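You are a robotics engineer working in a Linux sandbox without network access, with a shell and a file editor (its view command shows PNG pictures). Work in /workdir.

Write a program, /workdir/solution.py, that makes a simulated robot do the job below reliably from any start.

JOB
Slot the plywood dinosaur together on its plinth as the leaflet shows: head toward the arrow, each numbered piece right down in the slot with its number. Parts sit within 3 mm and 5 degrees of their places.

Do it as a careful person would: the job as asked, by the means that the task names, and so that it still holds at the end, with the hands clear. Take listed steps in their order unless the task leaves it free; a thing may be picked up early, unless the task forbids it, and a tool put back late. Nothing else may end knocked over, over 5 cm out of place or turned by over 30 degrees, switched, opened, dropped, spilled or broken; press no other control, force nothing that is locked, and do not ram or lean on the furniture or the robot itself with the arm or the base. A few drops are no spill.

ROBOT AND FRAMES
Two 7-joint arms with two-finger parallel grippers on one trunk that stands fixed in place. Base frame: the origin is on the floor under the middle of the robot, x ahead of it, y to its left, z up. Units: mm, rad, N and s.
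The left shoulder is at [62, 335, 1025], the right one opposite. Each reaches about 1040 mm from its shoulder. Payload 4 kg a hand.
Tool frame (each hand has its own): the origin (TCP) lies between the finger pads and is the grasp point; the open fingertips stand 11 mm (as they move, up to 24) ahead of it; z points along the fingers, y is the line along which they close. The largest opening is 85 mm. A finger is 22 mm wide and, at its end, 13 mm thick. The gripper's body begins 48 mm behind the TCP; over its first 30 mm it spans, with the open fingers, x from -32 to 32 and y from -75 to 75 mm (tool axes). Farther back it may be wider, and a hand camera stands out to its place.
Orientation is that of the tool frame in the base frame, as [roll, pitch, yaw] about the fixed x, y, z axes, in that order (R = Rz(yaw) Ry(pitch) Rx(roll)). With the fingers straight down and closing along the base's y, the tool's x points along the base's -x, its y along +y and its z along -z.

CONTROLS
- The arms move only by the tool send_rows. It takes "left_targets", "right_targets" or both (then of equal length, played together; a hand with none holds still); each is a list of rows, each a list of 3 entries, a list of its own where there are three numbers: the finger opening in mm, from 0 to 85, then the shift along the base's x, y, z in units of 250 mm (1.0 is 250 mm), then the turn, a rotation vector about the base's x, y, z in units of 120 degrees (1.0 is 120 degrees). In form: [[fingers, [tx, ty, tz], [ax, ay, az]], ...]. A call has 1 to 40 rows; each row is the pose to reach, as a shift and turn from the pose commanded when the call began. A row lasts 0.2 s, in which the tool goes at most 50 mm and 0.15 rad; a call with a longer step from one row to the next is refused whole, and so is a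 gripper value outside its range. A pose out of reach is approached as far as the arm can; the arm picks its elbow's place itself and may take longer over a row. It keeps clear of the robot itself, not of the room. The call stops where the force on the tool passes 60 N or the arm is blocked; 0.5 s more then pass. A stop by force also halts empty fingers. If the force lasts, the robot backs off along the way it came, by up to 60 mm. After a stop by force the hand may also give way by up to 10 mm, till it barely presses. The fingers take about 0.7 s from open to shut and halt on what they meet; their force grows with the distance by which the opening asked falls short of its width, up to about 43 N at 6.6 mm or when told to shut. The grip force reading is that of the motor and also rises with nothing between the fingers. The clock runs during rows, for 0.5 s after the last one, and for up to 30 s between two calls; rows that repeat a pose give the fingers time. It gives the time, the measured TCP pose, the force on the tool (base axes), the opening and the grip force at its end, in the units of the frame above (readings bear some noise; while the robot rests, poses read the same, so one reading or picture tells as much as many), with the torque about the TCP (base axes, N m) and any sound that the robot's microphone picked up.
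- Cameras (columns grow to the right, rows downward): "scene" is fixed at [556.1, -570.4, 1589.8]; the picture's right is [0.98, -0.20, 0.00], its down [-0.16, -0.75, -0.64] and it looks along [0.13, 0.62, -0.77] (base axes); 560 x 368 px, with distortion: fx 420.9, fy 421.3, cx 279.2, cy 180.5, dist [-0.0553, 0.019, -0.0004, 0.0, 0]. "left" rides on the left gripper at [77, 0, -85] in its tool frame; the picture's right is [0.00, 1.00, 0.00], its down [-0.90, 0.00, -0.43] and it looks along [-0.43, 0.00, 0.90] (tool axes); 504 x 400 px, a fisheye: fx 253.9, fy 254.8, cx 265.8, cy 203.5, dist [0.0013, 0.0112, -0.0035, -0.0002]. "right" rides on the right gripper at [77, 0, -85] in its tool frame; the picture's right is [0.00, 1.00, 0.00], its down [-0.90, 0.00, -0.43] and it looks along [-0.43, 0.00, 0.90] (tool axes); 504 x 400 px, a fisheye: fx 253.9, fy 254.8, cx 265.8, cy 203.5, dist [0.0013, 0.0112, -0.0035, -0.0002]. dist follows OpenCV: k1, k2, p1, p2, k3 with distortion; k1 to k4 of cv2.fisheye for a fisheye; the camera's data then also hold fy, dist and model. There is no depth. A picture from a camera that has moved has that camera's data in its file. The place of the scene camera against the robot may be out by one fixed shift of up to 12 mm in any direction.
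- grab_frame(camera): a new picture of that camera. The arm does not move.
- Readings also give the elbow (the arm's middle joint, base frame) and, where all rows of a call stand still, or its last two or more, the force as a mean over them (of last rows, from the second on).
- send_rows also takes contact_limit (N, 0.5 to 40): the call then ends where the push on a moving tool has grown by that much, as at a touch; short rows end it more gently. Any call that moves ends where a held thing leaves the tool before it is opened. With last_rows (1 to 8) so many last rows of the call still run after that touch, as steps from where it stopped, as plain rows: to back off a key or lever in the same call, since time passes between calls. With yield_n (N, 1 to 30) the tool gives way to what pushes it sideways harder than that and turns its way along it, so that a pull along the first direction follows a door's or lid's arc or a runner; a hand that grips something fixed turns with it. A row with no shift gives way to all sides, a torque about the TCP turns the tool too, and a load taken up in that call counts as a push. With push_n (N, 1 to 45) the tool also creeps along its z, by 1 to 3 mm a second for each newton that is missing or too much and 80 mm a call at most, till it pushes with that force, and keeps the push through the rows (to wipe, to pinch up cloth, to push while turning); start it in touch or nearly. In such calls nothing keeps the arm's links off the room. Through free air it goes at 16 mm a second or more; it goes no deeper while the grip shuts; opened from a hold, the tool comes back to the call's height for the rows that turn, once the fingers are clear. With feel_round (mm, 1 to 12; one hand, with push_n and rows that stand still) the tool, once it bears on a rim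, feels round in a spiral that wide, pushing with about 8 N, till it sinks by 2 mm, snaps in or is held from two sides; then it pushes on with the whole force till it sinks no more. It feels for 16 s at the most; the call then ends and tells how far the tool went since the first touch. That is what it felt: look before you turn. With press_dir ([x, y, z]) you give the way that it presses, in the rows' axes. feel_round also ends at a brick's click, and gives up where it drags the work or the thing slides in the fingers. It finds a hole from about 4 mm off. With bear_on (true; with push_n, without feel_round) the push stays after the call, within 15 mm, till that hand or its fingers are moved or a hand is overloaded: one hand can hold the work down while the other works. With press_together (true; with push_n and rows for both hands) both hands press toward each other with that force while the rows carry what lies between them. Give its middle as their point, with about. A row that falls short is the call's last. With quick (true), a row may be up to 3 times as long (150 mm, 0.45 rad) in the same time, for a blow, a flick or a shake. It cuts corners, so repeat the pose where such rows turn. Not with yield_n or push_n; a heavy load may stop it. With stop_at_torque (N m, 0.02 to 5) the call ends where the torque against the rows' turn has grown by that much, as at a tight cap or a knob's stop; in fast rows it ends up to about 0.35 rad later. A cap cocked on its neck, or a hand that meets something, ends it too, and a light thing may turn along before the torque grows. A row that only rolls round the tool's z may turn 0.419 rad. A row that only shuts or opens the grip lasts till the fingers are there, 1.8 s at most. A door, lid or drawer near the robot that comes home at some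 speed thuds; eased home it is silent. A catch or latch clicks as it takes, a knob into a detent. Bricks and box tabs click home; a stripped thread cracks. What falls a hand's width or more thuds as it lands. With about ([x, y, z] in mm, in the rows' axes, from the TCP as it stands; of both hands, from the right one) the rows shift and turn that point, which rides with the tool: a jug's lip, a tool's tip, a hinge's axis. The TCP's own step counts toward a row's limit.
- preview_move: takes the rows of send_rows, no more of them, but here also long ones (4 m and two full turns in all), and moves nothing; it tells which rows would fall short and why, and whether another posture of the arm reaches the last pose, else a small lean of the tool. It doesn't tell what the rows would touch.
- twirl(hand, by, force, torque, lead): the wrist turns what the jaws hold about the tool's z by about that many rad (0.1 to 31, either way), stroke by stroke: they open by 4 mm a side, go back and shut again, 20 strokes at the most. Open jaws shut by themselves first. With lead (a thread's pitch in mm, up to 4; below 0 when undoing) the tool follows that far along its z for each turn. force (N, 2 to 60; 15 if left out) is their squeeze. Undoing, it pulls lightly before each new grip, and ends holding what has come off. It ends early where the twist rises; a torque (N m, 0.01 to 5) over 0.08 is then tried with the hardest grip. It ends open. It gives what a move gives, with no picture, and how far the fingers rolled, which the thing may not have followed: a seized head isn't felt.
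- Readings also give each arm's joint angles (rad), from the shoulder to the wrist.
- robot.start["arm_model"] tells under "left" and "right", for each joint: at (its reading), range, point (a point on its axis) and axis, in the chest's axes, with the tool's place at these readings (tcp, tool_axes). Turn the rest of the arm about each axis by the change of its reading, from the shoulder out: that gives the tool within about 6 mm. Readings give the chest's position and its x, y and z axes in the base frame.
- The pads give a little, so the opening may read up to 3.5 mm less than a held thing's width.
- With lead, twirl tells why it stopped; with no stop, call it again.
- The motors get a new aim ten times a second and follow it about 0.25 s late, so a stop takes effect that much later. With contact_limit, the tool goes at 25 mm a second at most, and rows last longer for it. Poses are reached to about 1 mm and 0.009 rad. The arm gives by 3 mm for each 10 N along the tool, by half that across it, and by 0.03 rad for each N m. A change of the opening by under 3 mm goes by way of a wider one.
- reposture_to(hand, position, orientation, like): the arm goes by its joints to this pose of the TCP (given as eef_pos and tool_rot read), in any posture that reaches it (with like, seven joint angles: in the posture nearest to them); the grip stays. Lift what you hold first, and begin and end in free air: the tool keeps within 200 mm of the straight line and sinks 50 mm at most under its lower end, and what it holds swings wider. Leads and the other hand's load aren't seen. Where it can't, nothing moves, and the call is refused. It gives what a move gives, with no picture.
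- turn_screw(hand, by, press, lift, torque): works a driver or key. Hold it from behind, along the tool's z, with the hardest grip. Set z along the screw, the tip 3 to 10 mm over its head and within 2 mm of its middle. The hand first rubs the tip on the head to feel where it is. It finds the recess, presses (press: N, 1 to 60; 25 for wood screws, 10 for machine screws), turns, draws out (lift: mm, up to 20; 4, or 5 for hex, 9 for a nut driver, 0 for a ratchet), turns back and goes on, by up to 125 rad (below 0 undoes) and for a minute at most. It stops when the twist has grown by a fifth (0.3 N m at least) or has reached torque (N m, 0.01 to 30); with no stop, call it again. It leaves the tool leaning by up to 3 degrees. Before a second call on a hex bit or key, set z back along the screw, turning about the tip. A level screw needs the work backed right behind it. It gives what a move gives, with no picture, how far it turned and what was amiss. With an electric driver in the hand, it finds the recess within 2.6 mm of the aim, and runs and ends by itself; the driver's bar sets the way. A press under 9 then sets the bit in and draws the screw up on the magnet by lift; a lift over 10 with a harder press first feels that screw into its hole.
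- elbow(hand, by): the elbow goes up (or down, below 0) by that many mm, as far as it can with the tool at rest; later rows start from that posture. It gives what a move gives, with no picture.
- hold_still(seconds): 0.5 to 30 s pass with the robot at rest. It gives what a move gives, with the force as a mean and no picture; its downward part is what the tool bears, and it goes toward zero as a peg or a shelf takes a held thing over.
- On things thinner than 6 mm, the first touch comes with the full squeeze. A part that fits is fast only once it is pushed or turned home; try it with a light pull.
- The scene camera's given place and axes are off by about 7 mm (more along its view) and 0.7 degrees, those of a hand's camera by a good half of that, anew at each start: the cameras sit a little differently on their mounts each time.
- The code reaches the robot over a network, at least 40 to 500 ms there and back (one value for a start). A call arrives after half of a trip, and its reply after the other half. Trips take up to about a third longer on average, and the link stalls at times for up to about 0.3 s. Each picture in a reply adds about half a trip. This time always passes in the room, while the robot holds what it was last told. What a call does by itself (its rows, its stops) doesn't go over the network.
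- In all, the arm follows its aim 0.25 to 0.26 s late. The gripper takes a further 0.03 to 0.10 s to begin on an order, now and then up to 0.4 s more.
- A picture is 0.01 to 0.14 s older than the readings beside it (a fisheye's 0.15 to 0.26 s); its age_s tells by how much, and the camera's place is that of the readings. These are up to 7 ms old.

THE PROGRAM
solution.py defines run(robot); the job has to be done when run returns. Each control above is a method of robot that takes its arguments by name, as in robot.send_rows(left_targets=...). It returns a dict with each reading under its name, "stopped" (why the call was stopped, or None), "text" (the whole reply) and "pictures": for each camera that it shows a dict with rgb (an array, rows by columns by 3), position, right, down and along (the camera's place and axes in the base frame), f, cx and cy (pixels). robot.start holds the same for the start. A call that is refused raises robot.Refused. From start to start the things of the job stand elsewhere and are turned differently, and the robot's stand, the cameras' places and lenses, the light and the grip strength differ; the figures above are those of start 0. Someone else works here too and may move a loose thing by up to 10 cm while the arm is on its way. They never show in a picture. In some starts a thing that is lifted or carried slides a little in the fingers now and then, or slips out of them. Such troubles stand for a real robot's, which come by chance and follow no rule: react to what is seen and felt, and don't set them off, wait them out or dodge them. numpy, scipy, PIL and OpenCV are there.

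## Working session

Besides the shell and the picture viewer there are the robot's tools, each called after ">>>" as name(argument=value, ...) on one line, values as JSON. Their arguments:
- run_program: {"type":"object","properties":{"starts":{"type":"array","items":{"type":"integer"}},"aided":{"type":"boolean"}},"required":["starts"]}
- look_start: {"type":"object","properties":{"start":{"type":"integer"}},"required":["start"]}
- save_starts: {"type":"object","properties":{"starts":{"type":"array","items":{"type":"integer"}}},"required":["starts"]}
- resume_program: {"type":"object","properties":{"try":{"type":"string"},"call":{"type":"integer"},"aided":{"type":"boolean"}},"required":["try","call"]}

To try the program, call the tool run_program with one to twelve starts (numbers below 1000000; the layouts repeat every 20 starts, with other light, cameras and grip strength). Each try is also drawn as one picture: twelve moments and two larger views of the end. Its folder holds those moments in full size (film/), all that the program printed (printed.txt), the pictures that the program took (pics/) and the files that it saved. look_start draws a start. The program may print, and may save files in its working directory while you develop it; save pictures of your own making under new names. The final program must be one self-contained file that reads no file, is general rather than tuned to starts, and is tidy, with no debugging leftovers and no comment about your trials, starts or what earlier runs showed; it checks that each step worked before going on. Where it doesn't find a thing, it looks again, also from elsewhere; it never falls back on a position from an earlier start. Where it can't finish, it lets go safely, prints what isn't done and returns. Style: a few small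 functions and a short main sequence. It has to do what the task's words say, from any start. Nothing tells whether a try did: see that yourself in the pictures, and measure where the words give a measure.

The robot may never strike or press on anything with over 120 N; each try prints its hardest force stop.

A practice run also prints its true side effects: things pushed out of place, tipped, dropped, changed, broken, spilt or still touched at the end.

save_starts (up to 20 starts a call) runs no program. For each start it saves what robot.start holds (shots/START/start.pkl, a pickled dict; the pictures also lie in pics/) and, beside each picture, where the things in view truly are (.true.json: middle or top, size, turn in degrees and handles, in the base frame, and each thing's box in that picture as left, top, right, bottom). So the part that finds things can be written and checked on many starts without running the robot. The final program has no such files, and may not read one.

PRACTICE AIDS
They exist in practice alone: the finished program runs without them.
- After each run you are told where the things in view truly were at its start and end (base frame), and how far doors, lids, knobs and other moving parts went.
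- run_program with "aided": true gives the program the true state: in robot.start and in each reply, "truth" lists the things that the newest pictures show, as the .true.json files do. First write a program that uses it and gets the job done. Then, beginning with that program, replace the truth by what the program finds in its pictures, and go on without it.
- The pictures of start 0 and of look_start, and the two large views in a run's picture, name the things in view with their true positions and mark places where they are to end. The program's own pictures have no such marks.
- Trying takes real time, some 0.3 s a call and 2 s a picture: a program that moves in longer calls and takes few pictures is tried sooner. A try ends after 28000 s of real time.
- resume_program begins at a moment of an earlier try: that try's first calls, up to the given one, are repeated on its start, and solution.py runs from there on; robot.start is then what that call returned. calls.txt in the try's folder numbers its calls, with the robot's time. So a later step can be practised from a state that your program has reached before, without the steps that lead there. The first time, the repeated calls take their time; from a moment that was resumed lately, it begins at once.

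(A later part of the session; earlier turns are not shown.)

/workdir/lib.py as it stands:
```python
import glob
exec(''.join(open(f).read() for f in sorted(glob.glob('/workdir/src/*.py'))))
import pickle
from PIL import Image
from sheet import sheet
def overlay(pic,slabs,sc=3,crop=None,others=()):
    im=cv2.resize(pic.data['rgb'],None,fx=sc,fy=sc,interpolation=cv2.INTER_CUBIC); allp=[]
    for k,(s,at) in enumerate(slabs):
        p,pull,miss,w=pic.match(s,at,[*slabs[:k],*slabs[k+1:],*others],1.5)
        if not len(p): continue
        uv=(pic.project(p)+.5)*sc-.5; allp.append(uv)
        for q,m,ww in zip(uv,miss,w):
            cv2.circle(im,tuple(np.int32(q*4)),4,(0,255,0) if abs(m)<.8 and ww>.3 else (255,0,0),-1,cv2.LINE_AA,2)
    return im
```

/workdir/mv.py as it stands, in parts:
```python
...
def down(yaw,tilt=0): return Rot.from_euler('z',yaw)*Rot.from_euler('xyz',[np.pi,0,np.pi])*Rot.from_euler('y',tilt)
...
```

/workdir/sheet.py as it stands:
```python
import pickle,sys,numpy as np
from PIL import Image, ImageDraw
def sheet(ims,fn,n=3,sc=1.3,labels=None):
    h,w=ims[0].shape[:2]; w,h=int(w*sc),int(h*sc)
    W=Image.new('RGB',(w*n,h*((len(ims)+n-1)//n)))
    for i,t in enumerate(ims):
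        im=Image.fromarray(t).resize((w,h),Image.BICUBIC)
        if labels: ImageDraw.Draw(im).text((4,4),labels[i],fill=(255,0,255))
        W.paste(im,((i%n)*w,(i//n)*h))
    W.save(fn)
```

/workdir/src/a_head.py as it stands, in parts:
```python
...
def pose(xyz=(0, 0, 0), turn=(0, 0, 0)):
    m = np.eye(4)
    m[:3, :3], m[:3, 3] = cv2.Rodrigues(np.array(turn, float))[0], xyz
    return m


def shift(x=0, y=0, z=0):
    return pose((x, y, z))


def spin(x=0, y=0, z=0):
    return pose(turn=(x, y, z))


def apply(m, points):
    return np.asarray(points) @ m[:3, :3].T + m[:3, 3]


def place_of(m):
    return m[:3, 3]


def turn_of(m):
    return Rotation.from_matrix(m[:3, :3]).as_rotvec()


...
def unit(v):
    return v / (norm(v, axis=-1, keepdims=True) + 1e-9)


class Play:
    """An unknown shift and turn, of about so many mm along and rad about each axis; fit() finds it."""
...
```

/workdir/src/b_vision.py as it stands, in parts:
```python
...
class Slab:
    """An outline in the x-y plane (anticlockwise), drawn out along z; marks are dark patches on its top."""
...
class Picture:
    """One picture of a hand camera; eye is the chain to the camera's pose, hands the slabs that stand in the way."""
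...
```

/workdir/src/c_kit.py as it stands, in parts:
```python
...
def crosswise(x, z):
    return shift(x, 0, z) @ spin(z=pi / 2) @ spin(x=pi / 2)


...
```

```bash
cd /workdir; cat > src/d_hands.py <<'E'
# ---------------------------------------------------------------- the hands

class Trouble(Exception):
    """A step that didn't work."""


def aim(point, heading, tilt=0.0):
    """The tool at this point, its camera toward the heading and its fingers tilted that way from straight down."""
    return shift(*point) @ spin(z=heading) @ spin(y=-tilt) @ spin(x=pi)


def view(point, distance, heading, tilt, roll=0.0):
    """The tool's pose for its camera to see this point, clear of the fingers, along the line that aim() gives."""
    return aim(point, heading, tilt) @ spin(z=roll) @ shift(z=-distance) @ spin(y=radians(10)) @ shift(-77, 0, 85)


class Hand:
    def __init__(self, robot, name):
        self.robot, self.name, self.opening = robot, name, 85.0
        self.lens, self.other = Play(4, 0.007), None
        self.read(robot.start)

    def read(self, reply):
        turn = Rotation.from_euler("xyz", reply[f"{self.name}_tool_rot"]).as_rotvec()
        self.at, self.width = pose(reply[f"{self.name}_eef_pos"], turn), reply[f"{self.name}_grip_width"]
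        return reply

    def move(self, *path, step=45, **options):
        """Sends the tool through these poses; tells whether it was stopped on the way."""
        rows = []
        for start, end in zip([self.at, *path], path):
            way, turn = place_of(end) - place_of(start), turn_of(end @ inv(start))
            count = int(max(norm(way) / step, norm(turn) / 0.14)) + 1
            for part in np.arange(1, count + 1) / count:
                moved = place_of(start) + part * way - place_of(self.at)
                turned = turn_of(spin(*part * turn) @ start @ inv(self.at))
                rows.append([self.opening, (moved / 250).tolist(), (turned / radians(120)).tolist()])
        reply = self.read(self.robot.send_rows(**{f"{self.name}_targets": rows}, **options))
        return bool(reply["stopped"])

    def go(self, *path, **options):
        """Like move, through free air: the tool has to arrive."""
        if self.move(*path, **options):
            self.move(*path, **options)
        if norm(place_of(self.at) - place_of(path[-1])) > 10:
            raise Trouble(f"the {self.name} hand didn't get to its place")

    def swing(self, goal, posture):
        """Goes by the joints, to the posture most like this one."""
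        angles = Rotation.from_matrix(goal[:3, :3]).as_euler("xyz")
        self.read(self.robot.reposture_to(hand=self.name, position=place_of(goal).tolist(),
                                          orientation=angles.tolist(), like=list(posture)))

    def grip(self, opening):
        self.opening = float(opening)
        self.move(self.at, self.at)

    def body(self):
        """The gripper as slabs with their poses."""
        gap, at = self.width / 2, self.at @ spin(z=pi / 2) @ spin(x=pi / 2)
        tip = 25 - 0.15 * self.width
        finger = [(gap - 1, tip), (gap - 1, -15), (0, -40), (0, -60), (72, -60), (gap + 30, -25), (gap + 15, -8), (gap + 14, tip)]
        palm = Slab([(-75, -48), (-75, -250), (75, -250), (75, -48)], 70)
        return [(Slab(finger, 26), at), (Slab(finger, 26), at @ spin(y=pi)), (palm, at)]

    def look(self):
        data = self.robot.grab_frame(camera=self.name)["pictures"][self.name]
        return Picture(data, self.lens, self.body() + self.other.body())


E
cat > ik.py <<'E'
from lib import *
from scipy.optimize import least_squares
AM=pickle.load(open('/workdir/shots/17/start.pkl','rb'))['arm_model']
def fk(h,q,all=False):
    m=AM[h]; T=shift(z=1025); P=[]
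    for k in range(7):
        p=np.array(m['point'][k]); P.append(apply(T,p)); T=T@shift(*p)@spin(*unit(np.array(m['axis'][k]))*(q[k]-m['at'][k]))@shift(*-p)
    E=np.eye(4);E[:3,:3]=np.array(m['tool_axes']).T;E[:3,3]=m['tcp']
    return (T@E,P) if all else T@E
def ik(h,T,q0):
    lo,hi=np.array(AM[h]['range']).T
    def f(q):
        F=fk(h,q); return np.r_[place_of(F)-place_of(T),300*turn_of(F@inv(T)),0.3*(q-q0)]
    r=least_squares(f,np.clip(q0,lo+.01,hi-.01),bounds=(lo,hi)); return r.x,norm(r.fun[:6])
def show(tag,h,T,q0):
    q,e=ik(h,T,np.array(q0,float)); _,P=fk(h,q,True)
    print(f'{tag:22s}',h[0],'err %.1f'%e,q.round(2),'tcp',place_of(T).round(),'wrist',P[5].round(),'d',round(norm(P[5]-P[1])),'elbow',P[3].round()); return q
if __name__=='__main__':
  np.set_printoptions(suppress=True,linewidth=200)
  d=radians
  for c in (75,225):
    print('c',c)
    M=shift(620,c-281,758)@spin(z=d(228))
    QL=[0.1,0.8,-0.1,1.3,0,1.0,1.3]; QR=[0,0.8,0,1.3,0,1.0,-0.6]
    show('rackfind','left',aim((557,200,994),0,d(20)),[0,.5,0,1.5,0,1,-.3])
    show('plinthfind','right',aim((557,-230,994),0,d(20)),QR)
    for y in (-110,0,110): show('survey','left',view((660,c+y,770),250,0,d(35),d(90)),QL)
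    for x in (109,0,-109):
      show('watch','right',view(apply(M,(x,0,85)),180,d(68),d(60),d(-90)),[0.5,0.3,0,2.2,0,-0.5,0])
      show('insert','left',M@crosswise(x,130)@spin(z=d(20))@spin(x=pi/2),QL)
    show('watchspine','left',view(apply(M,(0,0,85)),230,d(-42),d(55),d(90)),[0,.3,0,2.2,0,-.5,1.5])
    show('watchspine0','left',view(apply(M,(0,0,85)),250,d(-42),d(50),0),[0,.3,0,2.2,0,-.5,0])
    show('spinepick','right',aim((643,c-14,791),d(90),d(35)),QR)
    show('spineup','right',aim((643,c-14,900),d(90),d(35)),QR)
    show('spineput','right',aim(apply(M,(14,0,130)),d(48),d(35)),QR)
    for h in (-120,-60,0,60,120,180): show('drag%d'%h,'right',aim((650,c-300,770),d(h)),QR)
E
python ik.py
```

```text
c 75
rackfind               l err 0.0 [ 0.26  0.32 -0.07  1.71  0.19  0.79 -0.44] tcp [557. 200. 994.] wrist [ 451.  200. 1285.] d 488 elbow [ 188.  301. 1425.]
plinthfind             r err 0.0 [ 0.13  0.3  -0.15  1.74  0.2   0.77 -0.39] tcp [ 557. -230.  994.] wrist [ 451. -230. 1285.] d 481 elbow [ 185. -319. 1427.]
survey                 l err 0.0 [ 0.91  0.56  0.39  1.91 -0.06  0.1   1.04] tcp [572.  26. 895.] wrist [ 398.   80. 1145.] d 435 elbow [ 203.  156. 1380.]
survey                 l err 0.0 [ 0.48  0.46  0.12  2.08 -0.04 -0.02  1.28] tcp [572. 136. 895.] wrist [ 397.  190. 1145.] d 384 elbow [ 227.  249. 1403.]
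survey                 l err 0.0 [-0.13  0.44 -0.28  2.15  0.13 -0.05  1.4 ] tcp [572. 246. 895.] wrist [ 397.  300. 1145.] d 361 elbow [ 234.  358. 1407.]
watch                  r err 0.0 [-0.34  1.    0.46  1.43  1.95 -1.7   0.92] tcp [ 577. -376.  884.] wrist [ 528. -641. 1037.] d 561 elbow [ 393. -454. 1251.]
insert                 l err 0.0 [ 0.97  1.08  0.14  0.64 -0.07  1.09 -0.17] tcp [ 547. -287.  888.] wrist [ 469. -216. 1179.] d 699 elbow [ 275.   28. 1224.]
watch                  r err 0.0 [-0.15  1.05  0.5   1.32  1.78 -1.66  0.75] tcp [ 650. -295.  884.] wrist [ 601. -560. 1037.] d 587 elbow [ 421. -391. 1232.]
insert                 l err 0.0 [ 0.8   1.03  0.12  0.74 -0.11  1.03  0.01] tcp [ 620. -206.  888.] wrist [ 541. -135. 1179.] d 687 elbow [ 314.   73. 1241.]
watch                  r err 0.0 [ 0.01  1.15  0.59  1.1   1.59 -1.63  0.54] tcp [ 723. -214.  884.] wrist [ 674. -479. 1037.] d 630 elbow [ 445. -331. 1194.]
insert                 l err 0.0 [ 0.63  1.05  0.08  0.7  -0.13  1.05  0.18] tcp [ 693. -125.  888.] wrist [ 614.  -54. 1179.] d 692 elbow [ 359.  120. 1235.]
watchspine             l err 0.0 [ 0.19  0.72 -0.47  1.9   0.4  -0.33  1.54] tcp [580. -88. 919.] wrist [ 430.  119. 1094.] d 433 elbow [ 331.  283. 1343.]
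watchspine0            l err 0.0 [ 0.67  0.69 -0.17  2.18 -0.16 -0.78  0.18] tcp [ 504. -101.  895.] wrist [ 305.   78. 1049.] d 353 elbow [ 274.  168. 1349.]
spinepick              r err 0.0 [ 0.    1.23 -0.86  1.12  0.32  0.75  1.07] tcp [643.  61. 791.] wrist [ 643. -117. 1044.] d 623 elbow [ 456. -336. 1169.]
spineup                r err 0.0 [ 0.03  1.06 -0.83  1.05  0.18  0.93  1.07] tcp [643.  61. 900.] wrist [ 643. -117. 1153.] d 636 elbow [ 425. -328. 1235.]
spineput               r err 0.0 [-0.63  0.79 -0.93  1.84  0.49  0.34  0.42] tcp [ 611. -216.  888.] wrist [ 492. -348. 1141.] d 451 elbow [ 294. -510. 1325.]
drag-120               r err 0.0 [ 0.35  0.98  0.36  1.25 -0.36  0.98 -2.03] tcp [ 650. -225.  770.] wrist [ 650. -225. 1080.] d 601 elbow [ 391. -214. 1258.]
drag-60                r err 0.0 [ 0.23  0.96  0.12  1.24 -0.12  0.94 -1.14] tcp [ 650. -225.  770.] wrist [ 650. -225. 1080.] d 601 elbow [ 398. -255. 1265.]
drag0                  r err 0.0 [ 0.11  0.97 -0.13  1.24  0.13  0.94 -0.26] tcp [ 650. -225.  770.] wrist [ 650. -225. 1080.] d 602 elbow [ 405. -298. 1263.]
drag60                 r err 0.0 [-0.    1.   -0.37  1.23  0.38  0.98  0.63] tcp [ 650. -225.  770.] wrist [ 650. -225. 1080.] d 603 elbow [ 413. -337. 1254.]
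drag120                r err 0.0 [-0.09  1.05 -0.57  1.22  0.58  1.03  1.55] tcp [ 650. -225.  770.] wrist [ 650. -225. 1080.] d 603 elbow [ 420. -370. 1239.]
drag180                r err 0.0 [ 0.45  1.01  0.57  1.25 -0.56  1.03 -2.95] tcp [ 650. -225.  770.] wrist [ 650. -225. 1080.] d 600 elbow [ 386. -180. 1244.]
c 225
rackfind               l err 0.0 [ 0.26  0.32 -0.07  1.71  0.19  0.79 -0.44] tcp [557. 200. 994.] wrist [ 451.  200. 1285.] d 488 elbow [ 188.  301. 1425.]
plinthfind             r err 0.0 [ 0.13  0.3  -0.15  1.74  0.2   0.77 -0.39] tcp [ 557. -230.  994.] wrist [ 451. -230. 1285.] d 481 elbow [ 185. -319. 1427.]
survey                 l err 0.0 [ 0.27  0.44 -0.02  2.12  0.01 -0.04  1.33] tcp [572. 176. 895.] wrist [ 397.  230. 1145.] d 372 elbow [ 233.  288. 1406.]
survey                 l err 0.0 [-0.36  0.46 -0.43  2.15  0.2  -0.04  1.46] tcp [572. 286. 895.] wrist [ 397.  340. 1145.] d 360 elbow [ 229.  400. 1404.]
survey                 l err 0.0 [-0.88  0.57 -0.74  2.08  0.26  0.08  1.7 ] tcp [572. 396. 895.] wrist [ 397.  450. 1145.] d 380 elbow [ 198.  507. 1381.]
watch                  r err 0.0 [-0.12  0.88  0.35  1.7   1.83 -1.44  0.92] tcp [ 577. -226.  884.] wrist [ 528. -491. 1037.] d 494 elbow [ 384. -374. 1290.]
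insert                 l err 0.0 [ 0.87  0.77  0.19  1.3  -0.19  0.74  0.1 ] tcp [ 547. -137.  888.] wrist [ 468.  -66. 1179.] d 589 elbow [ 253.  109. 1327.]
watch                  r err 0.0 [ 0.08  0.97  0.41  1.49  1.68 -1.42  0.73] tcp [ 650. -145.  884.] wrist [ 601. -410. 1037.] d 546 elbow [ 407. -307. 1262.]
insert                 l err 0.0 [ 0.64  0.78  0.13  1.27 -0.21  0.76  0.29] tcp [620. -56. 888.] wrist [ 541.   15. 1179.] d 595 elbow [ 301.  156. 1323.]
watch                  r err 0.0 [ 0.24  1.1   0.52  1.19  1.53 -1.42  0.49] tcp [723. -64. 884.] wrist [ 674. -329. 1037.] d 613 elbow [ 427. -246. 1213.]
insert                 l err 0.0 [ 0.43  0.84  0.06  1.14 -0.22  0.84  0.46] tcp [693.  25. 888.] wrist [ 614.   96. 1179.] d 621 elbow [ 348.  205. 1305.]
watchspine             l err 0.0 [-0.33  0.72 -0.71  2.07  0.85 -0.33  1.42] tcp [580.  62. 919.] wrist [ 431.  269. 1094.] d 384 elbow [ 319.  426. 1343.]
watchspine0            l err 0.0 [ 0.23  0.65 -0.22  2.45  0.26 -0.96  0.13] tcp [504.  49. 895.] wrist [ 305.  228. 1049.] d 267 elbow [ 310.  278. 1360.]
spinepick              r err 0.0 [ 0.37  1.31 -0.66  0.72  0.13  0.87  1.04] tcp [643. 211. 791.] wrist [ 643.   33. 1044.] d 688 elbow [ 440. -188. 1137.]
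spineup                r err 0.0 [ 0.41  1.17 -0.59  0.62  0.03  1.06  1.  ] tcp [643. 211. 900.] wrist [ 643.   33. 1153.] d 700 elbow [ 417. -182. 1192.]
spineput               r err 0.0 [-0.14  0.71 -0.67  1.78  0.47  0.24  0.13] tcp [611. -66. 888.] wrist [ 492. -198. 1142.] d 468 elbow [ 329. -373. 1346.]
drag-120               r err 0.0 [ 0.54  1.07  0.33  1.02 -0.33  1.1  -2.32] tcp [650. -75. 770.] wrist [ 650.  -75. 1080.] d 644 elbow [ 380. -143. 1225.]
drag-60                r err 0.0 [ 0.46  1.06  0.12  1.02 -0.12  1.07 -1.39] tcp [650. -75. 770.] wrist [ 650.  -75. 1080.] d 645 elbow [ 392. -173. 1230.]
drag0                  r err 0.0 [ 0.36  1.06 -0.1   1.01  0.1   1.07 -0.46] tcp [650. -75. 770.] wrist [ 650.  -75. 1080.] d 645 elbow [ 405. -204. 1230.]
drag60                 r err 0.0 [ 0.28  1.09 -0.31  1.    0.31  1.09  0.47] tcp [650. -75. 770.] wrist [ 650.  -75. 1080.] d 646 elbow [ 418. -232. 1223.]
drag120                r err 0.0 [ 0.21  1.12 -0.49  1.    0.49  1.13  1.43] tcp [650. -75. 770.] wrist [ 650.  -75. 1080.] d 646 elbow [ 430. -256. 1212.]
drag180                r err 0.0 [ 0.79  1.23  1.05  1.04 -1.    1.33 -3.05] tcp [650. -75. 770.] wrist [ 650.  -75. 1079.] d 643 elbow [ 347.  -52. 1159.]
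```

```bash
cd /workdir; cat > dev_log.py <<'E'


import pickle
class Logged:
    def __init__(s, robot):
        s.r, s.log, s.start, s.Refused = robot, [], robot.start, robot.Refused
    def __getattr__(s, name):
        def call(**kw):
            try:
                o = getattr(s.r, name)(**kw)
            except s.Refused as e:
                s.log.append((name, kw, str(e))); print('   REFUSED', name, e); raise
            s.log.append((name, kw, o))
            for l in o['text'].split('\n'):
                if any(w in l for w in ('reach', 'sound', 'heard', 'thud', 'click')): print('   !', len(s.log), l[:200])
            if o['stopped'] and 'as much as was asked' not in o['stopped']: print('   STOP', len(s.log), o['stopped'][:110])
            return o
        return call
    def truth(s, name):
        for _, _, o in s.log[::-1]:
            for t in (o.get('truth') or []) if isinstance(o, dict) else []:
                if t['name'] == name: return t
_run = run
def run(robot):
    np.set_printoptions(suppress=True, linewidth=200, precision=2)
    robot = Logged(robot)
    try:
        _run(robot)
    finally:
        pickle.dump((robot.start, robot.log), open('log.pkl', 'wb'))
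E
cat > x1.py <<'E'
def run(robot):
    d = radians
    L, R = Hand(robot, 'left'), Hand(robot, 'right'); L.other, R.other = R, L
    L.swing(aim((557, 220, 994), 0, d(20)), [0.2, .3, 0, 1.7, 0, .8, -.4]); L.look()
    R.swing(aim((557, -230, 994), 0, d(20)), [0.1, .3, 0, 1.7, 0, .8, -.4]); R.look()
    c = robot.truth('dinosaur spine')['centre'][1]
    def plinth():
        t = robot.truth('model plinth'); return shift(*t['centre'][:2], 758) @ spin(z=d(t['yaw']))
    def drag(off, h, goal, force, step=20):
        M = plinth(); G = goal(M)
        grip = shift(off, 0, 0) @ spin(z=h) @ spin(x=pi)
        R.go(shift(z=50) @ M @ grip); R.go(shift(z=19) @ M @ grip)
        R.move(shift(z=5) @ M @ grip, step=3, contact_limit=5); z0 = R.at[2, 3]
        R.move(R.at, R.at, R.at, push_n=force)
        o = robot.log[-1][2]; print('pressed', z0, R.at[2, 3], o['right_ft_force'], o['right_grip_width'])
        a = R.at; R.move(G @ inv(M) @ R.at, step=step, push_n=force)
        o = robot.log[-1][2]; print('after', o['right_ft_force'], o['right_wrist_torque'], place_of(R.at) - place_of(a), np.degrees(turn_of(R.at @ inv(a))))
        R.go(shift(z=120) @ R.at); R.look(); N = plinth()
        print('asked', place_of(G) - place_of(M), np.degrees(turn_of(G @ inv(M))[2]), 'got', place_of(N) - place_of(M), np.degrees(turn_of(N @ inv(M))[2]))
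    drag(0, d(-90), lambda M: shift(-70, 60) @ M, 20)
    drag(0, d(-90), lambda M: M @ spin(z=d(60)), 20)
    drag(0, d(-90), lambda M: M @ spin(z=d(60)), 8)
    drag(35, d(-90), lambda M: M @ spin(z=d(40)), 20)
    drag(35, d(-90), lambda M: M @ spin(z=d(-40)), 35)
    drag(0, d(-90), lambda M: M @ spin(z=d(30)), 3)
    R.swing(view((620, c - 281, 843), 180, d(68), d(60), d(-90)), [0, 1, .45, 1.4, 1.7, -1.5, .7]); R.look()
    for y in (-110, 0, 110):
        L.swing(view((660, c + y, 770), 250, 0, d(35), d(90)), [0.3, .45, 0, 2.1, 0, 0, 1.3]); L.look()
    for y in (-70, 70):
        L.go(view((720, c + y, 770), 230, 0, d(35), d(90))); L.look()
    M = shift(620, c - 281, 758) @ spin(z=d(228))
    for x in (-42, 42, 109):
        goal = M @ crosswise(x, 130) @ spin(z=d(20)) @ spin(x=pi / 2)
        L.go(shift(z=30) @ goal); L.go(goal)
        err = lambda g=goal: np.r_[apply(inv(M), place_of(L.at)) - apply(inv(M), place_of(g)), 1000 * turn_of(L.at @ inv(g))].round(1)
        print('first', err())
        for k in range(4):
            L.go(shift(z=10) @ goal, goal, step=6); print('  loop', err())
        g2 = shift(z=-20) @ goal
        L.move(g2, step=4, contact_limit=6); print('  down', err(g2))
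        for k in range(3):
            L.move(shift(z=10) @ g2, g2, step=4, contact_limit=6); print('  loop slow', err(g2))
        for k in range(3):
            L.go(shift(z=5) @ g2); L.at = shift(z=5) @ g2; L.move(g2, step=4, contact_limit=6); print('  updown', err(g2))
E
cat src/*.py x1.py dev_log.py > solution.py
```

```text
(no output)
```

>>> run_program(starts=[17], aided=true)

```text
start 17: the program crashed; ended at 30 s after 10 calls; force stops 0; side effects: none; picture: runs/007_start17/film.png
truly, at the start (base frame, mm): model plinth middle [704.0, -268.0, 749.0], turned 12.0 degrees; fore leg piece middle [755.0, 129.0, 790.0], turned -90.0 degrees; hind leg piece middle [755.0, 17.0, 790.0], turned -90.0 degrees; dinosaur spine middle [643.0, 125.0, 772.0], turned -90.0 degrees; horn piece middle [699.0, 96.0, 779.0], turned -90.0 degrees; neck frill middle [755.0, 243.0, 780.0], turned -90.0 degrees; shoulder rib middle [587.0, 9.0, 776.0], turned -90.0 degrees; chest rib middle [699.0, 247.0, 781.0], turned -90.0 degrees; belly rib middle [699.0, 11.0, 785.0], turned -90.0 degrees; flank rib middle [587.0, 247.0, 778.0], turned -90.0 degrees; loin rib middle [587.0, 155.0, 773.0], turned -90.0 degrees; large tail bone middle [699.0, 157.0, 769.0], turned -90.0 degrees; small tail bone middle [587.0, 83.0, 767.0], turned -90.0 degrees; green plug middle [562.0, 416.0, 746.0], turned 180.0 degrees; blue plug middle [605.0, 438.0, 746.0], turned 180.0 degrees; planet gear middle [596.0, -480.0, 747.0], turned -90.0 degrees
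truly, at the end (base frame, mm): model plinth middle [639.0, -207.0, 749.0], turned 13.0 degrees; fore leg piece middle [755.0, 129.0, 790.0], turned -90.0 degrees; hind leg piece middle [755.0, 17.0, 790.0], turned -90.0 degrees; dinosaur spine middle [643.0, 125.0, 772.0], turned -90.0 degrees; horn piece middle [699.0, 96.0, 779.0], turned -90.0 degrees; neck frill middle [755.0, 243.0, 780.0], turned -90.0 degrees; shoulder rib middle [587.0, 9.0, 776.0], turned -90.0 degrees; chest rib middle [699.0, 247.0, 781.0], turned -90.0 degrees; belly rib middle [699.0, 11.0, 785.0], turned -90.0 degrees; flank rib middle [587.0, 247.0, 778.0], turned -90.0 degrees; loin rib middle [587.0, 155.0, 773.0], turned -90.0 degrees; large tail bone middle [699.0, 157.0, 769.0], turned -90.0 degrees; small tail bone middle [587.0, 83.0, 767.0], turned -90.0 degrees; planet gear middle [596.0, -480.0, 747.0], turned -90.0 degrees; plywood dinosaur leaflet middle [939.0, -157.0, 873.0], turned -86.0 degrees; planet gear middle [681.0, -485.0, 747.0], turned -83.0 degrees
pressed 769.0 768.7 [-6.9, -0.1, 17.7] 85.7
after [2.2, -0.2, 20.0] [-0.02, 0.02, 0.1] [-63.6  60.3  -1. ] [ 0.35 -1.04  0.11]
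Traceback (most recent call last):
  File "solution.py", line 474, in run
    _run(robot)
    ~~~~^^^^^^^
  File "solution.py", line 422, in run
    drag(0, d(-90), lambda M: shift(-70, 60) @ M, 20)
    ~~~~^^^^^^^^^^^^^^^^^^^^^^^^^^^^^^^^^^^^^^^^^^^^^
  File "solution.py", line 420, in drag
    R.go(shift(z=120) @ R.at); R.look(); N = plinth()
    ~~~~^^^^^^^^^^^^^^^^^^^^^
  File "solution.py", line 378, in go
    raise Trouble(f"the {self.name} hand didn't get to its place")
<run_path>.Trouble: the right hand didn't get to its place
```

```bash
cd /workdir; python - <<'E'
import pickle
S,L=pickle.load(open('runs/007_start17/log.pkl','rb'))
for n,kw,o in L[4:]:
    print(n,{k:(v if 'targets' not in k else (len(v),v[-1])) for k,v in kw.items()})
    print('   ',o['right_eef_pos'],o['right_ft_force'],o['stopped'],o['text'].split('time_s')[0])
E
```

```text
send_rows {'right_targets': (11, [85.0, [0.5864000000000001, -0.15279999999999996, -0.7444000000000001], [0.1127645418615215, 0.1391983098220653, -0.6444022060629646]])}
    [704.2, -269.3, 808.0] [0.1, 0.1, 0.5] None 
send_rows {'right_targets': (1, [85.0, [-0.0008000000000001819, 0.005200000000000046, -0.124], [0.0010126080602691052, -0.0025165668138923533, 0.00365067661001057]])}
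    [703.8, -265.4, 776.9] [-0.5, -0.1, -1.2] None 
send_rows {'right_targets': (5, [85.0, [0.0008000000000001819, -0.010400000000000091, -0.055599999999999906], [0.0008410198222701731, 0.002911168902485805, -0.0016067619070724926]]), 'contact_limit': 5}
    [703.1, -267.6, 769.0] [-0.1, 0.0, 0.2] stopped in row 5 (right hand): the force on the tool changed by as much as was asked; the commanded pose now lies on the row's line, as far along as the tool got 
send_rows {'right_targets': (3, [85.0, [0.0, 0.0, 0.0], [-1.4627847733329955e-19, 2.1822877517870048e-20, -2.258229070199096e-18]]), 'push_n': 20}
    [703.6, -267.5, 768.7] [-6.9, -0.1, 17.7] None 
send_rows {'right_targets': (5, [85.0, [-0.2799999999999995, 0.24000000000000024, 0.0], [3.1227159579081384e-21, -1.0536317321123997e-20, -7.801012709013505e-18]]), 'push_n': 20}
    [640.0, -207.2, 767.7] [2.2, -0.2, 20.0] None 
send_rows {'right_targets': (3, [85.0, [0.0, 0.0, 0.48], [2.0714767501981417e-19, 1.606258907329039e-22, -8.764684804709752e-18]])}
    [632.1, -208.3, 872.3] [0.6, -0.3, -0.8] None 
```

```bash
cd /workdir; python - <<'E'
s=open('src/d_hands.py').read()
a=s.index('    def go(self'); b=s.index('    def swing')
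s=s[:a]+'''    def go(self, *path, **options):
        """Like move, through free air: the tool has to arrive."""
        for _ in range(3):
            stopped = self.move(*path, **options)
            if norm(place_of(self.at) - place_of(path[-1])) < 6:
                return
            path = path if stopped else path[-1:]
        raise Trouble(f"the {self.name} hand didn't get to its place")

'''+s[b:]
open('src/d_hands.py','w').write(s)
E
cat src/*.py x1.py dev_log.py > solution.py
```

```text
(no output)
```

>>> run_program(starts=[17], aided=true)

```text
start 17: the program ran to its end; ended at 176 s after 111 calls; force stops 0; side effects: none; picture: runs/008_start17/film.png
truly, at the start (base frame, mm): model plinth middle [704.0, -268.0, 749.0], turned 12.0 degrees; fore leg piece middle [755.0, 129.0, 790.0], turned -90.0 degrees; hind leg piece middle [755.0, 17.0, 790.0], turned -90.0 degrees; dinosaur spine middle [643.0, 125.0, 772.0], turned -90.0 degrees; horn piece middle [699.0, 96.0, 779.0], turned -90.0 degrees; neck frill middle [755.0, 243.0, 780.0], turned -90.0 degrees; shoulder rib middle [587.0, 9.0, 776.0], turned -90.0 degrees; chest rib middle [699.0, 247.0, 781.0], turned -90.0 degrees; belly rib middle [699.0, 11.0, 785.0], turned -90.0 degrees; flank rib middle [587.0, 247.0, 778.0], turned -90.0 degrees; loin rib middle [587.0, 155.0, 773.0], turned -90.0 degrees; large tail bone middle [699.0, 157.0, 769.0], turned -90.0 degrees; small tail bone middle [587.0, 83.0, 767.0], turned -90.0 degrees; green plug middle [562.0, 416.0, 746.0], turned 180.0 degrees; blue plug middle [605.0, 438.0, 746.0], turned 180.0 degrees; planet gear middle [596.0, -480.0, 747.0], turned -90.0 degrees
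truly, at the end (base frame, mm): model plinth middle [629.0, -206.0, 749.0], turned 25.0 degrees; fore leg piece middle [755.0, 129.0, 790.0], turned -90.0 degrees; hind leg piece middle [755.0, 17.0, 790.0], turned -90.0 degrees; dinosaur spine middle [643.0, 125.0, 772.0], turned -90.0 degrees; horn piece middle [699.0, 96.0, 779.0], turned -90.0 degrees; neck frill middle [755.0, 243.0, 780.0], turned -90.0 degrees; shoulder rib middle [587.0, 9.0, 776.0], turned -90.0 degrees; chest rib middle [699.0, 247.0, 781.0], turned -90.0 degrees; belly rib middle [699.0, 11.0, 785.0], turned -90.0 degrees; flank rib middle [587.0, 247.0, 778.0], turned -90.0 degrees; loin rib middle [587.0, 155.0, 773.0], turned -90.0 degrees; large tail bone middle [699.0, 157.0, 769.0], turned -90.0 degrees; small tail bone middle [587.0, 83.0, 767.0], turned -90.0 degrees; planet gear middle [596.0, -480.0, 747.0], turned -90.0 degrees; plywood dinosaur leaflet middle [939.0, -157.0, 873.0], turned -86.0 degrees; ring gear middle [611.0, -600.0, 747.0], turned -90.0 degrees
99 got [0. 0. 0.] 7.972125064206187e-16
pressed 768.6 768.5 [-1.3, 0.1, 8.3] 85.7
after [-0.1, -0.6, 8.2] [0.0, 0.11, -0.13] [2.3 2.3 0. ] [-0.09 -0.43 59.7 ]
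asked [0. 0. 0.] 59.99999999999999 got [0. 0. 0.] 11.000000000000004
pressed 768.8 768.5 [-7.2, -1.2, 20.0] 85.5
after [0.3, -1.4, 21.8] [-0.34, 0.36, -0.19] [-11.7  15.9  -1.8] [-0.5  -0.82 39.31]
   STOP 33 stopped in row 3 (right hand): the held thing left the tool; the commanded pose is now the measured one
asked [0. 0. 0.] 40.0 got [-6.  1.  0.] 1.3441604908513555e-15
pressed 768.8 768.3 [-9.0, -2.8, 26.8] 86.1
after [-3.2, -2.4, 34.3] [0.07, 0.71, 0.66] [  5.9 -23.1  -1.5] [  0.54  -0.13 -39.02]
   STOP 42 stopped in row 3 (right hand): the held thing left the tool; the commanded pose is now the measured one
asked [0. 0. 0.] -40.0 got [-3.  0.  0.] -0.9999999999999988
pressed 768.6 768.7 [-1.2, 0.1, 3.5] 85.4
after [1.5, -0.5, 2.6] [-0.02, -0.01, -0.01] [ 0.4  0.9 -0.1] [-0.05 -0.13 29.74]
asked [0. 0. 0.] 29.999999999999996 got [0. 0. 0.] 0.9999999999999984
first [ 2.2  0.5  4.3 -8.5 -1.6 -1.9]
  loop [-2.  -0.3 -5.5  1.8  1.2 -1.8]
  loop [-0.8 -0.6 -1.3  1.   1.9  6.8]
  loop [ 0.4  1.   0.2  1.1  1.8 -2.1]
  loop [ 0.2 -0.5 -0.3  0.3 -0.2 -1.8]
  down [-1.   0.3  1.3  0.3 -0.2 -1.8]
  loop slow [ 2.4  0.1  0.1  0.3 -0.2 -1.8]
  loop slow [-1.7 -0.8 -0.4  0.5 -0.3  7.2]
  loop slow [ 0.2  0.8  0.3 -0.4  0.4 -2.2]
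  updown [ 0.6 -0.2  0.4 -0.4  0.4 -2.2]
  updown [-0.   0.4  0.6 -0.4  0.4 -2.2]
  updown [-0.9 -0.6 -0.6 -0.9 -1.8  9.2]
first [ 0.9 -0.3 -0.7 -1.1  1.   3.5]
  loop [-1.3  1.   0.8 -2.4 -0.4 -5.5]
  loop [-1.   0.5 -1.3 -1.1  1.   3.5]
  loop [ 1.   0.9 -0.4 -1.7  0.3  2.5]
  loop [ 0.2 -0.7  0.2  4.7 -6.8 -2. ]
  down [ 0.3  0.3  0.2  5.2  2.1 -2.1]
  loop slow [-0.3 -0.3 -0.6 -3.9  3.6 -1.9]
  loop slow [-0.8 -0.5  1.  -3.  -3.9  5.2]
  loop slow [ 0.5  0.5  0.1  3.8  3.4 -2.8]
  updown [ 0.9  0.8 -0.3 -1.6 -1.2  1.9]
  updown [ 0.  -0.2  0.  -1.6 -1.2  1.9]
  updown [-0.5 -1.   1.1 -1.6 -1.2  1.9]
first [ 0.8 -1.8  0.1  1.2 -1.   4.6]
  loop [-1.7 -1.3 -2.   1.2 -1.  -6.4]
  loop [-0.6 -0.4  1.   1.2 -1.   3.6]
  loop [ 0.7  2.5  0.2  1.2 -1.   3.6]
  loop [ 0.9 -1.3 -0.9 -4.6  4.2 -4.2]
  down [-0.4 -0.2  0.6 -7.3  4.  -4.9]
  loop slow [ 0.5  0.1 -0.2  4.  -3.5  4. ]
  loop slow [-0.9 -1.  -0.7  4.  -3.5  6. ]
  loop slow [-0.2  0.7 -0.4  3.6  6.2 -4.5]
  updown [ 1.2 -0.1  0.7 -5.8 -4.1 -4.5]
  updown [-1.7  0.8 -0.6  4.  -3.5  4. ]
  updown [ 0.  -0.5  0.8 -6.   5.4  4.1]
```

```bash
cd /workdir; cat runs/008_start17/printed.txt | head -8; python - <<'E'
from ik import *
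np.set_printoptions(suppress=True,linewidth=200,precision=3)
S,L=pickle.load(open('runs/008_start17/log.pkl','rb'))
cmd=None
for i,(n,kw,o) in enumerate(L):
    if 'left_eef_pos' not in o: continue
    at=pose(o['left_eef_pos'],Rotation.from_euler('xyz',o['left_tool_rot']).as_rotvec())
    if n=='reposture_to' and kw['hand']=='left': cmd=pose(kw['position'],Rotation.from_euler('xyz',kw['orientation']).as_rotvec())
    elif 'left_targets' in kw:
        r=kw['left_targets'][-1]; p=place_of(cmd)+250*np.array(r[1]); cmd=spin(*np.array(r[2])*radians(120))@cmd; cmd[:3,3]=p
    else: continue
    print(i,n[:4],(place_of(at)-place_of(cmd)).round(1),(1000*turn_of(inv(cmd)@at)).round(1),o['left_joint angles'],o['time_s'])
E
```

```text
pressed 768.9 768.7 [-6.5, 0.1, 17.6] 85.7
after [2.8, -2.3, 21.4] [-0.02, 0.09, 0.06] [-63.2  58.8  -1. ] [ 0.23 -1.08  0.17]
asked [-70.  60.   0.] -7.951386703658792e-16 got [-66.  61.   0.] 2.0000000000000004
pressed 768.9 768.6 [-5.4, -1.6, 18.1] 85.6
after [-4.2, 0.7, 20.2] [-0.09, 0.33, -0.43] [ 2.3  4.3 -2.5] [-0.17 -0.26 59.19]
   STOP 18 stopped in row 3 (right hand): the held thing left the tool; the commanded pose is now the measured one
asked [0. 0. 0.] 59.99999999999999 got [0. 0. 0.] 7.972125064206187e-16
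pressed 768.6 768.5 [-1.3, 0.1, 8.3] 85.7
0 repo [-0.2  0.   0.3] [ 2.6 -2.1  2.8] [0.312, 0.304, 0.052, 1.733, 0.108, 0.775, -0.328] 10.0
53 repo [-0.1  0.5  0. ] [-2.1  4.4  2.2] [0.712, 0.501, 0.255, 1.997, 0.209, 0.04, 0.895] 97.1
55 repo [-0.2  0.3 -0.4] [2.2 1.6 1.8] [0.222, 0.433, -0.045, 2.129, 0.122, -0.054, 1.246] 99.6
57 repo [-0.4 -0.2 -0.2] [-3.5 -2.   1.9] [-0.401, 0.461, -0.45, 2.145, 0.339, -0.024, 1.339] 102.5
59 send [ 1.4 -0.2  0.2] [-1.1  0.1  0.9] [0.41, 0.606, 0.061, 1.847, 0.141, 0.058, 1.115] 104.6
61 send [-1.5  0.2  1.6] [4.1 3.3 1.5] [-0.171, 0.579, -0.304, 1.951, 0.319, 0.012, 1.279] 106.5
63 send [-0.5 -0.2  1.1] [ 5.  -3.7  3.4] [0.707, 0.92, 0.164, 0.883, -0.194, 1.012, 0.182] 109.4
64 send [-1.6 -2.2  5.4] [-0.6  3.2  3.4] [0.705, 0.927, 0.15, 0.955, -0.201, 0.918, 0.192] 110.3
65 send [-0.5 -0.5 -0.1] [-0.6  1.1  5.2] [0.7, 0.941, 0.15, 0.955, -0.197, 0.913, 0.195] 111.8
66 send [-0.4  0.4 -1.4] [ 1.2 -0.9 -1.4] [0.705, 0.935, 0.154, 0.951, -0.194, 0.922, 0.182] 113.5
67 send [ 0.1 -0.6 -1.2] [ 0.1 -3.   0.4] [0.703, 0.937, 0.15, 0.941, -0.192, 0.929, 0.188] 115.0
68 send [-0.4 -0.4 -1.5] [-0.2 -3.1  2.3] [0.703, 0.934, 0.147, 0.951, -0.19, 0.922, 0.188] 116.5
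69 send [ 0.5  0.1 -0.2] [-0.4 -3.1  4.1] [0.7, 0.953, 0.141, 0.974, -0.194, 0.878, 0.195] 118.2
70 send [-1.  -1.7 -0.1] [-0.7 -3.2  6. ] [0.705, 0.953, 0.141, 0.976, -0.19, 0.876, 0.188] 120.2
71 send [-0.5  0.1 -0.5] [ 2.3 -3.3 -0.7] [0.702, 0.951, 0.141, 0.981, -0.19, 0.873, 0.185] 122.1
72 send [-0.  -0.6 -0.2] [ 1.  -3.3  1.2] [0.7, 0.955, 0.138, 0.972, -0.188, 0.878, 0.19] 124.0
73 send [-0.9 -0.1 -0.4] [-0.2 -3.4  3. ] [0.7, 0.946, 0.138, 0.976, -0.187, 0.883, 0.188] 124.9
74 send [-0.5 -0.9  0.2] [-0.2 -3.4  3. ] [0.7, 0.953, 0.136, 0.977, -0.187, 0.876, 0.188] 126.0
75 send [-0.4 -0.8  0.1] [-0.8 -3.5  3. ] [0.7, 0.949, 0.138, 0.969, -0.187, 0.888, 0.188] 126.9
76 send [-0.3 -1.2  0.8] [-1.5 -3.5  4.9] [0.7, 0.953, 0.136, 0.974, -0.187, 0.878, 0.19] 128.0
77 send [-0.3 -1.3  0.8] [ 2.  -3.5 -3.6] [0.702, 0.948, 0.14, 0.97, -0.185, 0.885, 0.178] 129.0
78 send [-0.1 -0.1  0.2] [ 2.2 -1.5 -3.6] [0.7, 0.951, 0.138, 0.981, -0.187, 0.869, 0.182] 130.1
79 send [-1.3  0.5  0.6] [-1.1 -2.6  1. ] [0.841, 0.902, 0.171, 0.916, -0.154, 0.984, 0.044] 131.6
80 send [-2.   0.1 -0.1] [-1.3 -2.7 -2.7] [0.845, 0.93, 0.168, 0.962, -0.155, 0.909, 0.037] 132.6
81 send [-0.4  0.4  0.7] [-4.6 -0.7  1.9] [0.838, 0.93, 0.162, 0.955, -0.155, 0.915, 0.049] 134.1
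82 send [ 0.6  0.8 -0.6] [-4.8 -0.8 -1.9] [0.841, 0.932, 0.164, 0.962, -0.154, 0.909, 0.037] 135.6
83 send [ 0.6 -0.5 -1. ] [-5.4  0.1 -4.7] [0.843, 0.93, 0.164, 0.96, -0.152, 0.911, 0.033] 137.1
84 send [-0.  -0.2 -0.8] [ 1.5  2.1 -0.1] [0.859, 0.929, 0.194, 0.967, -0.173, 0.911, 0.051] 138.6
85 send [-0.  -0.6 -0.6] [ 3.1 -3.   2.7] [0.852, 0.955, 0.185, 0.976, -0.178, 0.881, 0.056] 140.5
86 send [-0.  -0.2 -1.2] [-2.4 -3.1  2.6] [0.846, 0.948, 0.178, 0.991, -0.182, 0.866, 0.061] 142.4
87 send [ 0.2  0.7 -0.2] [-0.3  1.9 -2.1] [0.85, 0.944, 0.182, 0.998, -0.176, 0.859, 0.052] 144.4
88 send [ 0.2  0.1 -0.1] [-0.7 -3.2  0.7] [0.848, 0.955, 0.178, 0.976, -0.175, 0.881, 0.056] 146.3
89 send [-0.8 -0.2  0.8] [-0.4  0.7 -1.2] [0.852, 0.939, 0.182, 0.99, -0.175, 0.871, 0.049] 147.2
90 send [ 0.2 -1.1 -0.4] [-0.4 -1.3 -1.2] [0.852, 0.949, 0.18, 0.988, -0.175, 0.864, 0.049] 148.3
91 send [ 0.7 -0.2  0.6] [-0.1  2.7 -3.1] [0.848, 0.941, 0.18, 0.988, -0.173, 0.873, 0.051] 149.3
92 send [-0.  -1.  -0.4] [-0.1  0.7 -3.1] [0.85, 0.948, 0.178, 0.993, -0.173, 0.862, 0.051] 150.4
93 send [-0.  -1.5  1.5] [ 0.2  4.6 -5. ] [0.85, 0.941, 0.18, 0.984, -0.171, 0.876, 0.049] 151.4
94 send [-0.4 -0.   0.7] [ 0.2  2.6 -5. ] [0.848, 0.944, 0.176, 0.997, -0.173, 0.862, 0.051] 152.5
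95 send [ 1.7 -2.1  2.1] [-0.6  0.6  1.5] [0.955, 0.934, 0.208, 0.85, -0.145, 1.023, -0.066] 154.3
96 send [-0.1 -1.5  2.2] [ 2.4  0.5 -2.3] [0.963, 0.944, 0.206, 0.932, -0.145, 0.932, -0.075] 156.0
97 send [-0.   0.6  0.2] [1.6 0.4 4.3] [0.955, 0.946, 0.197, 0.934, -0.145, 0.927, -0.061] 157.5
98 send [0.1 1.3 1.2] [4.2 0.4 1.4] [0.958, 0.946, 0.201, 0.925, -0.143, 0.935, -0.073] 159.2
99 send [ 1.6 -0.9  1.4] [ 6.8  0.3 -1.5] [0.958, 0.956, 0.201, 0.906, -0.141, 0.944, -0.077] 160.7
100 send [ 0.  -0.7  0.5] [-0.4  0.2  0.4] [0.953, 0.944, 0.19, 0.935, -0.145, 0.925, -0.066] 162.2
101 send [ 0.1 -0.3  1.1] [-9.7  2.1  2.2] [0.949, 0.963, 0.185, 0.955, -0.147, 0.885, -0.061] 163.9
102 send [-0.1 -0.8  0.9] [-3.4  2.1  0.3] [0.962, 0.969, 0.195, 0.948, -0.138, 0.892, -0.08] 165.8
103 send [-0.3  0.5  0.2] [ 3.6  2.  -3.5] [0.96, 0.965, 0.194, 0.956, -0.136, 0.887, -0.079] 167.8
104 send [ 0.3  0.2 -0.2] [ 0.6 -5.1  0.2] [0.949, 0.974, 0.183, 0.935, -0.14, 0.902, -0.066] 169.7
105 send [ 0.1 -0.4  0.2] [-2.4  1.9  3.9] [0.967, 0.958, 0.218, 0.955, -0.173, 0.888, -0.049] 170.6
106 send [-0.5 -0.6  0.5] [-2.4  1.9  3.9] [0.969, 0.963, 0.216, 0.963, -0.173, 0.878, -0.051] 171.7
107 send [ 0.9  0.7 -0.5] [4.6 1.8 0.1] [0.969, 0.965, 0.225, 0.944, -0.168, 0.902, -0.061] 172.6
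108 send [ 1.2  0.1 -0.1] [3.9 1.8 2. ] [0.969, 0.97, 0.223, 0.948, -0.169, 0.892, -0.061] 173.7
109 send [ 1.3 -0.9 -0. ] [-2.3  1.8 -4.6] [0.963, 0.965, 0.216, 0.941, -0.175, 0.904, -0.058] 174.6
110 send [0.8 0.4 0.7] [-2.3  1.8 -4.6] [0.963, 0.965, 0.215, 0.955, -0.175, 0.89, -0.056] 175.7
```

```bash
cd /workdir; cat > pics.py <<'E'
import sys,pickle,numpy as np
from sheet import sheet
S,L=pickle.load(open(sys.argv[1]+'/log.pkl','rb'))
P=[(i,k,p) for i,(n,kw,o) in enumerate(L) if n=='grab_frame' for k,p in o['pictures'].items()]
sel=eval('P['+sys.argv[2]+']') if ':' in sys.argv[2] else [P[int(a)] for a in sys.argv[2].split(',')]
print(len(P),'pictures')
sheet([p['rgb'] for _,_,p in sel],'v/a.png',int(sys.argv[3]) if len(sys.argv)>3 else 3,float(sys.argv[4]) if len(sys.argv)>4 else 1.2,[f'{i} {k} {np.round(p["position"])}' for i,k,p in sel])
E
python pics.py runs/008_start17 0,1,7,8,9,10,11,12,13
```

```text
14 pictures
```

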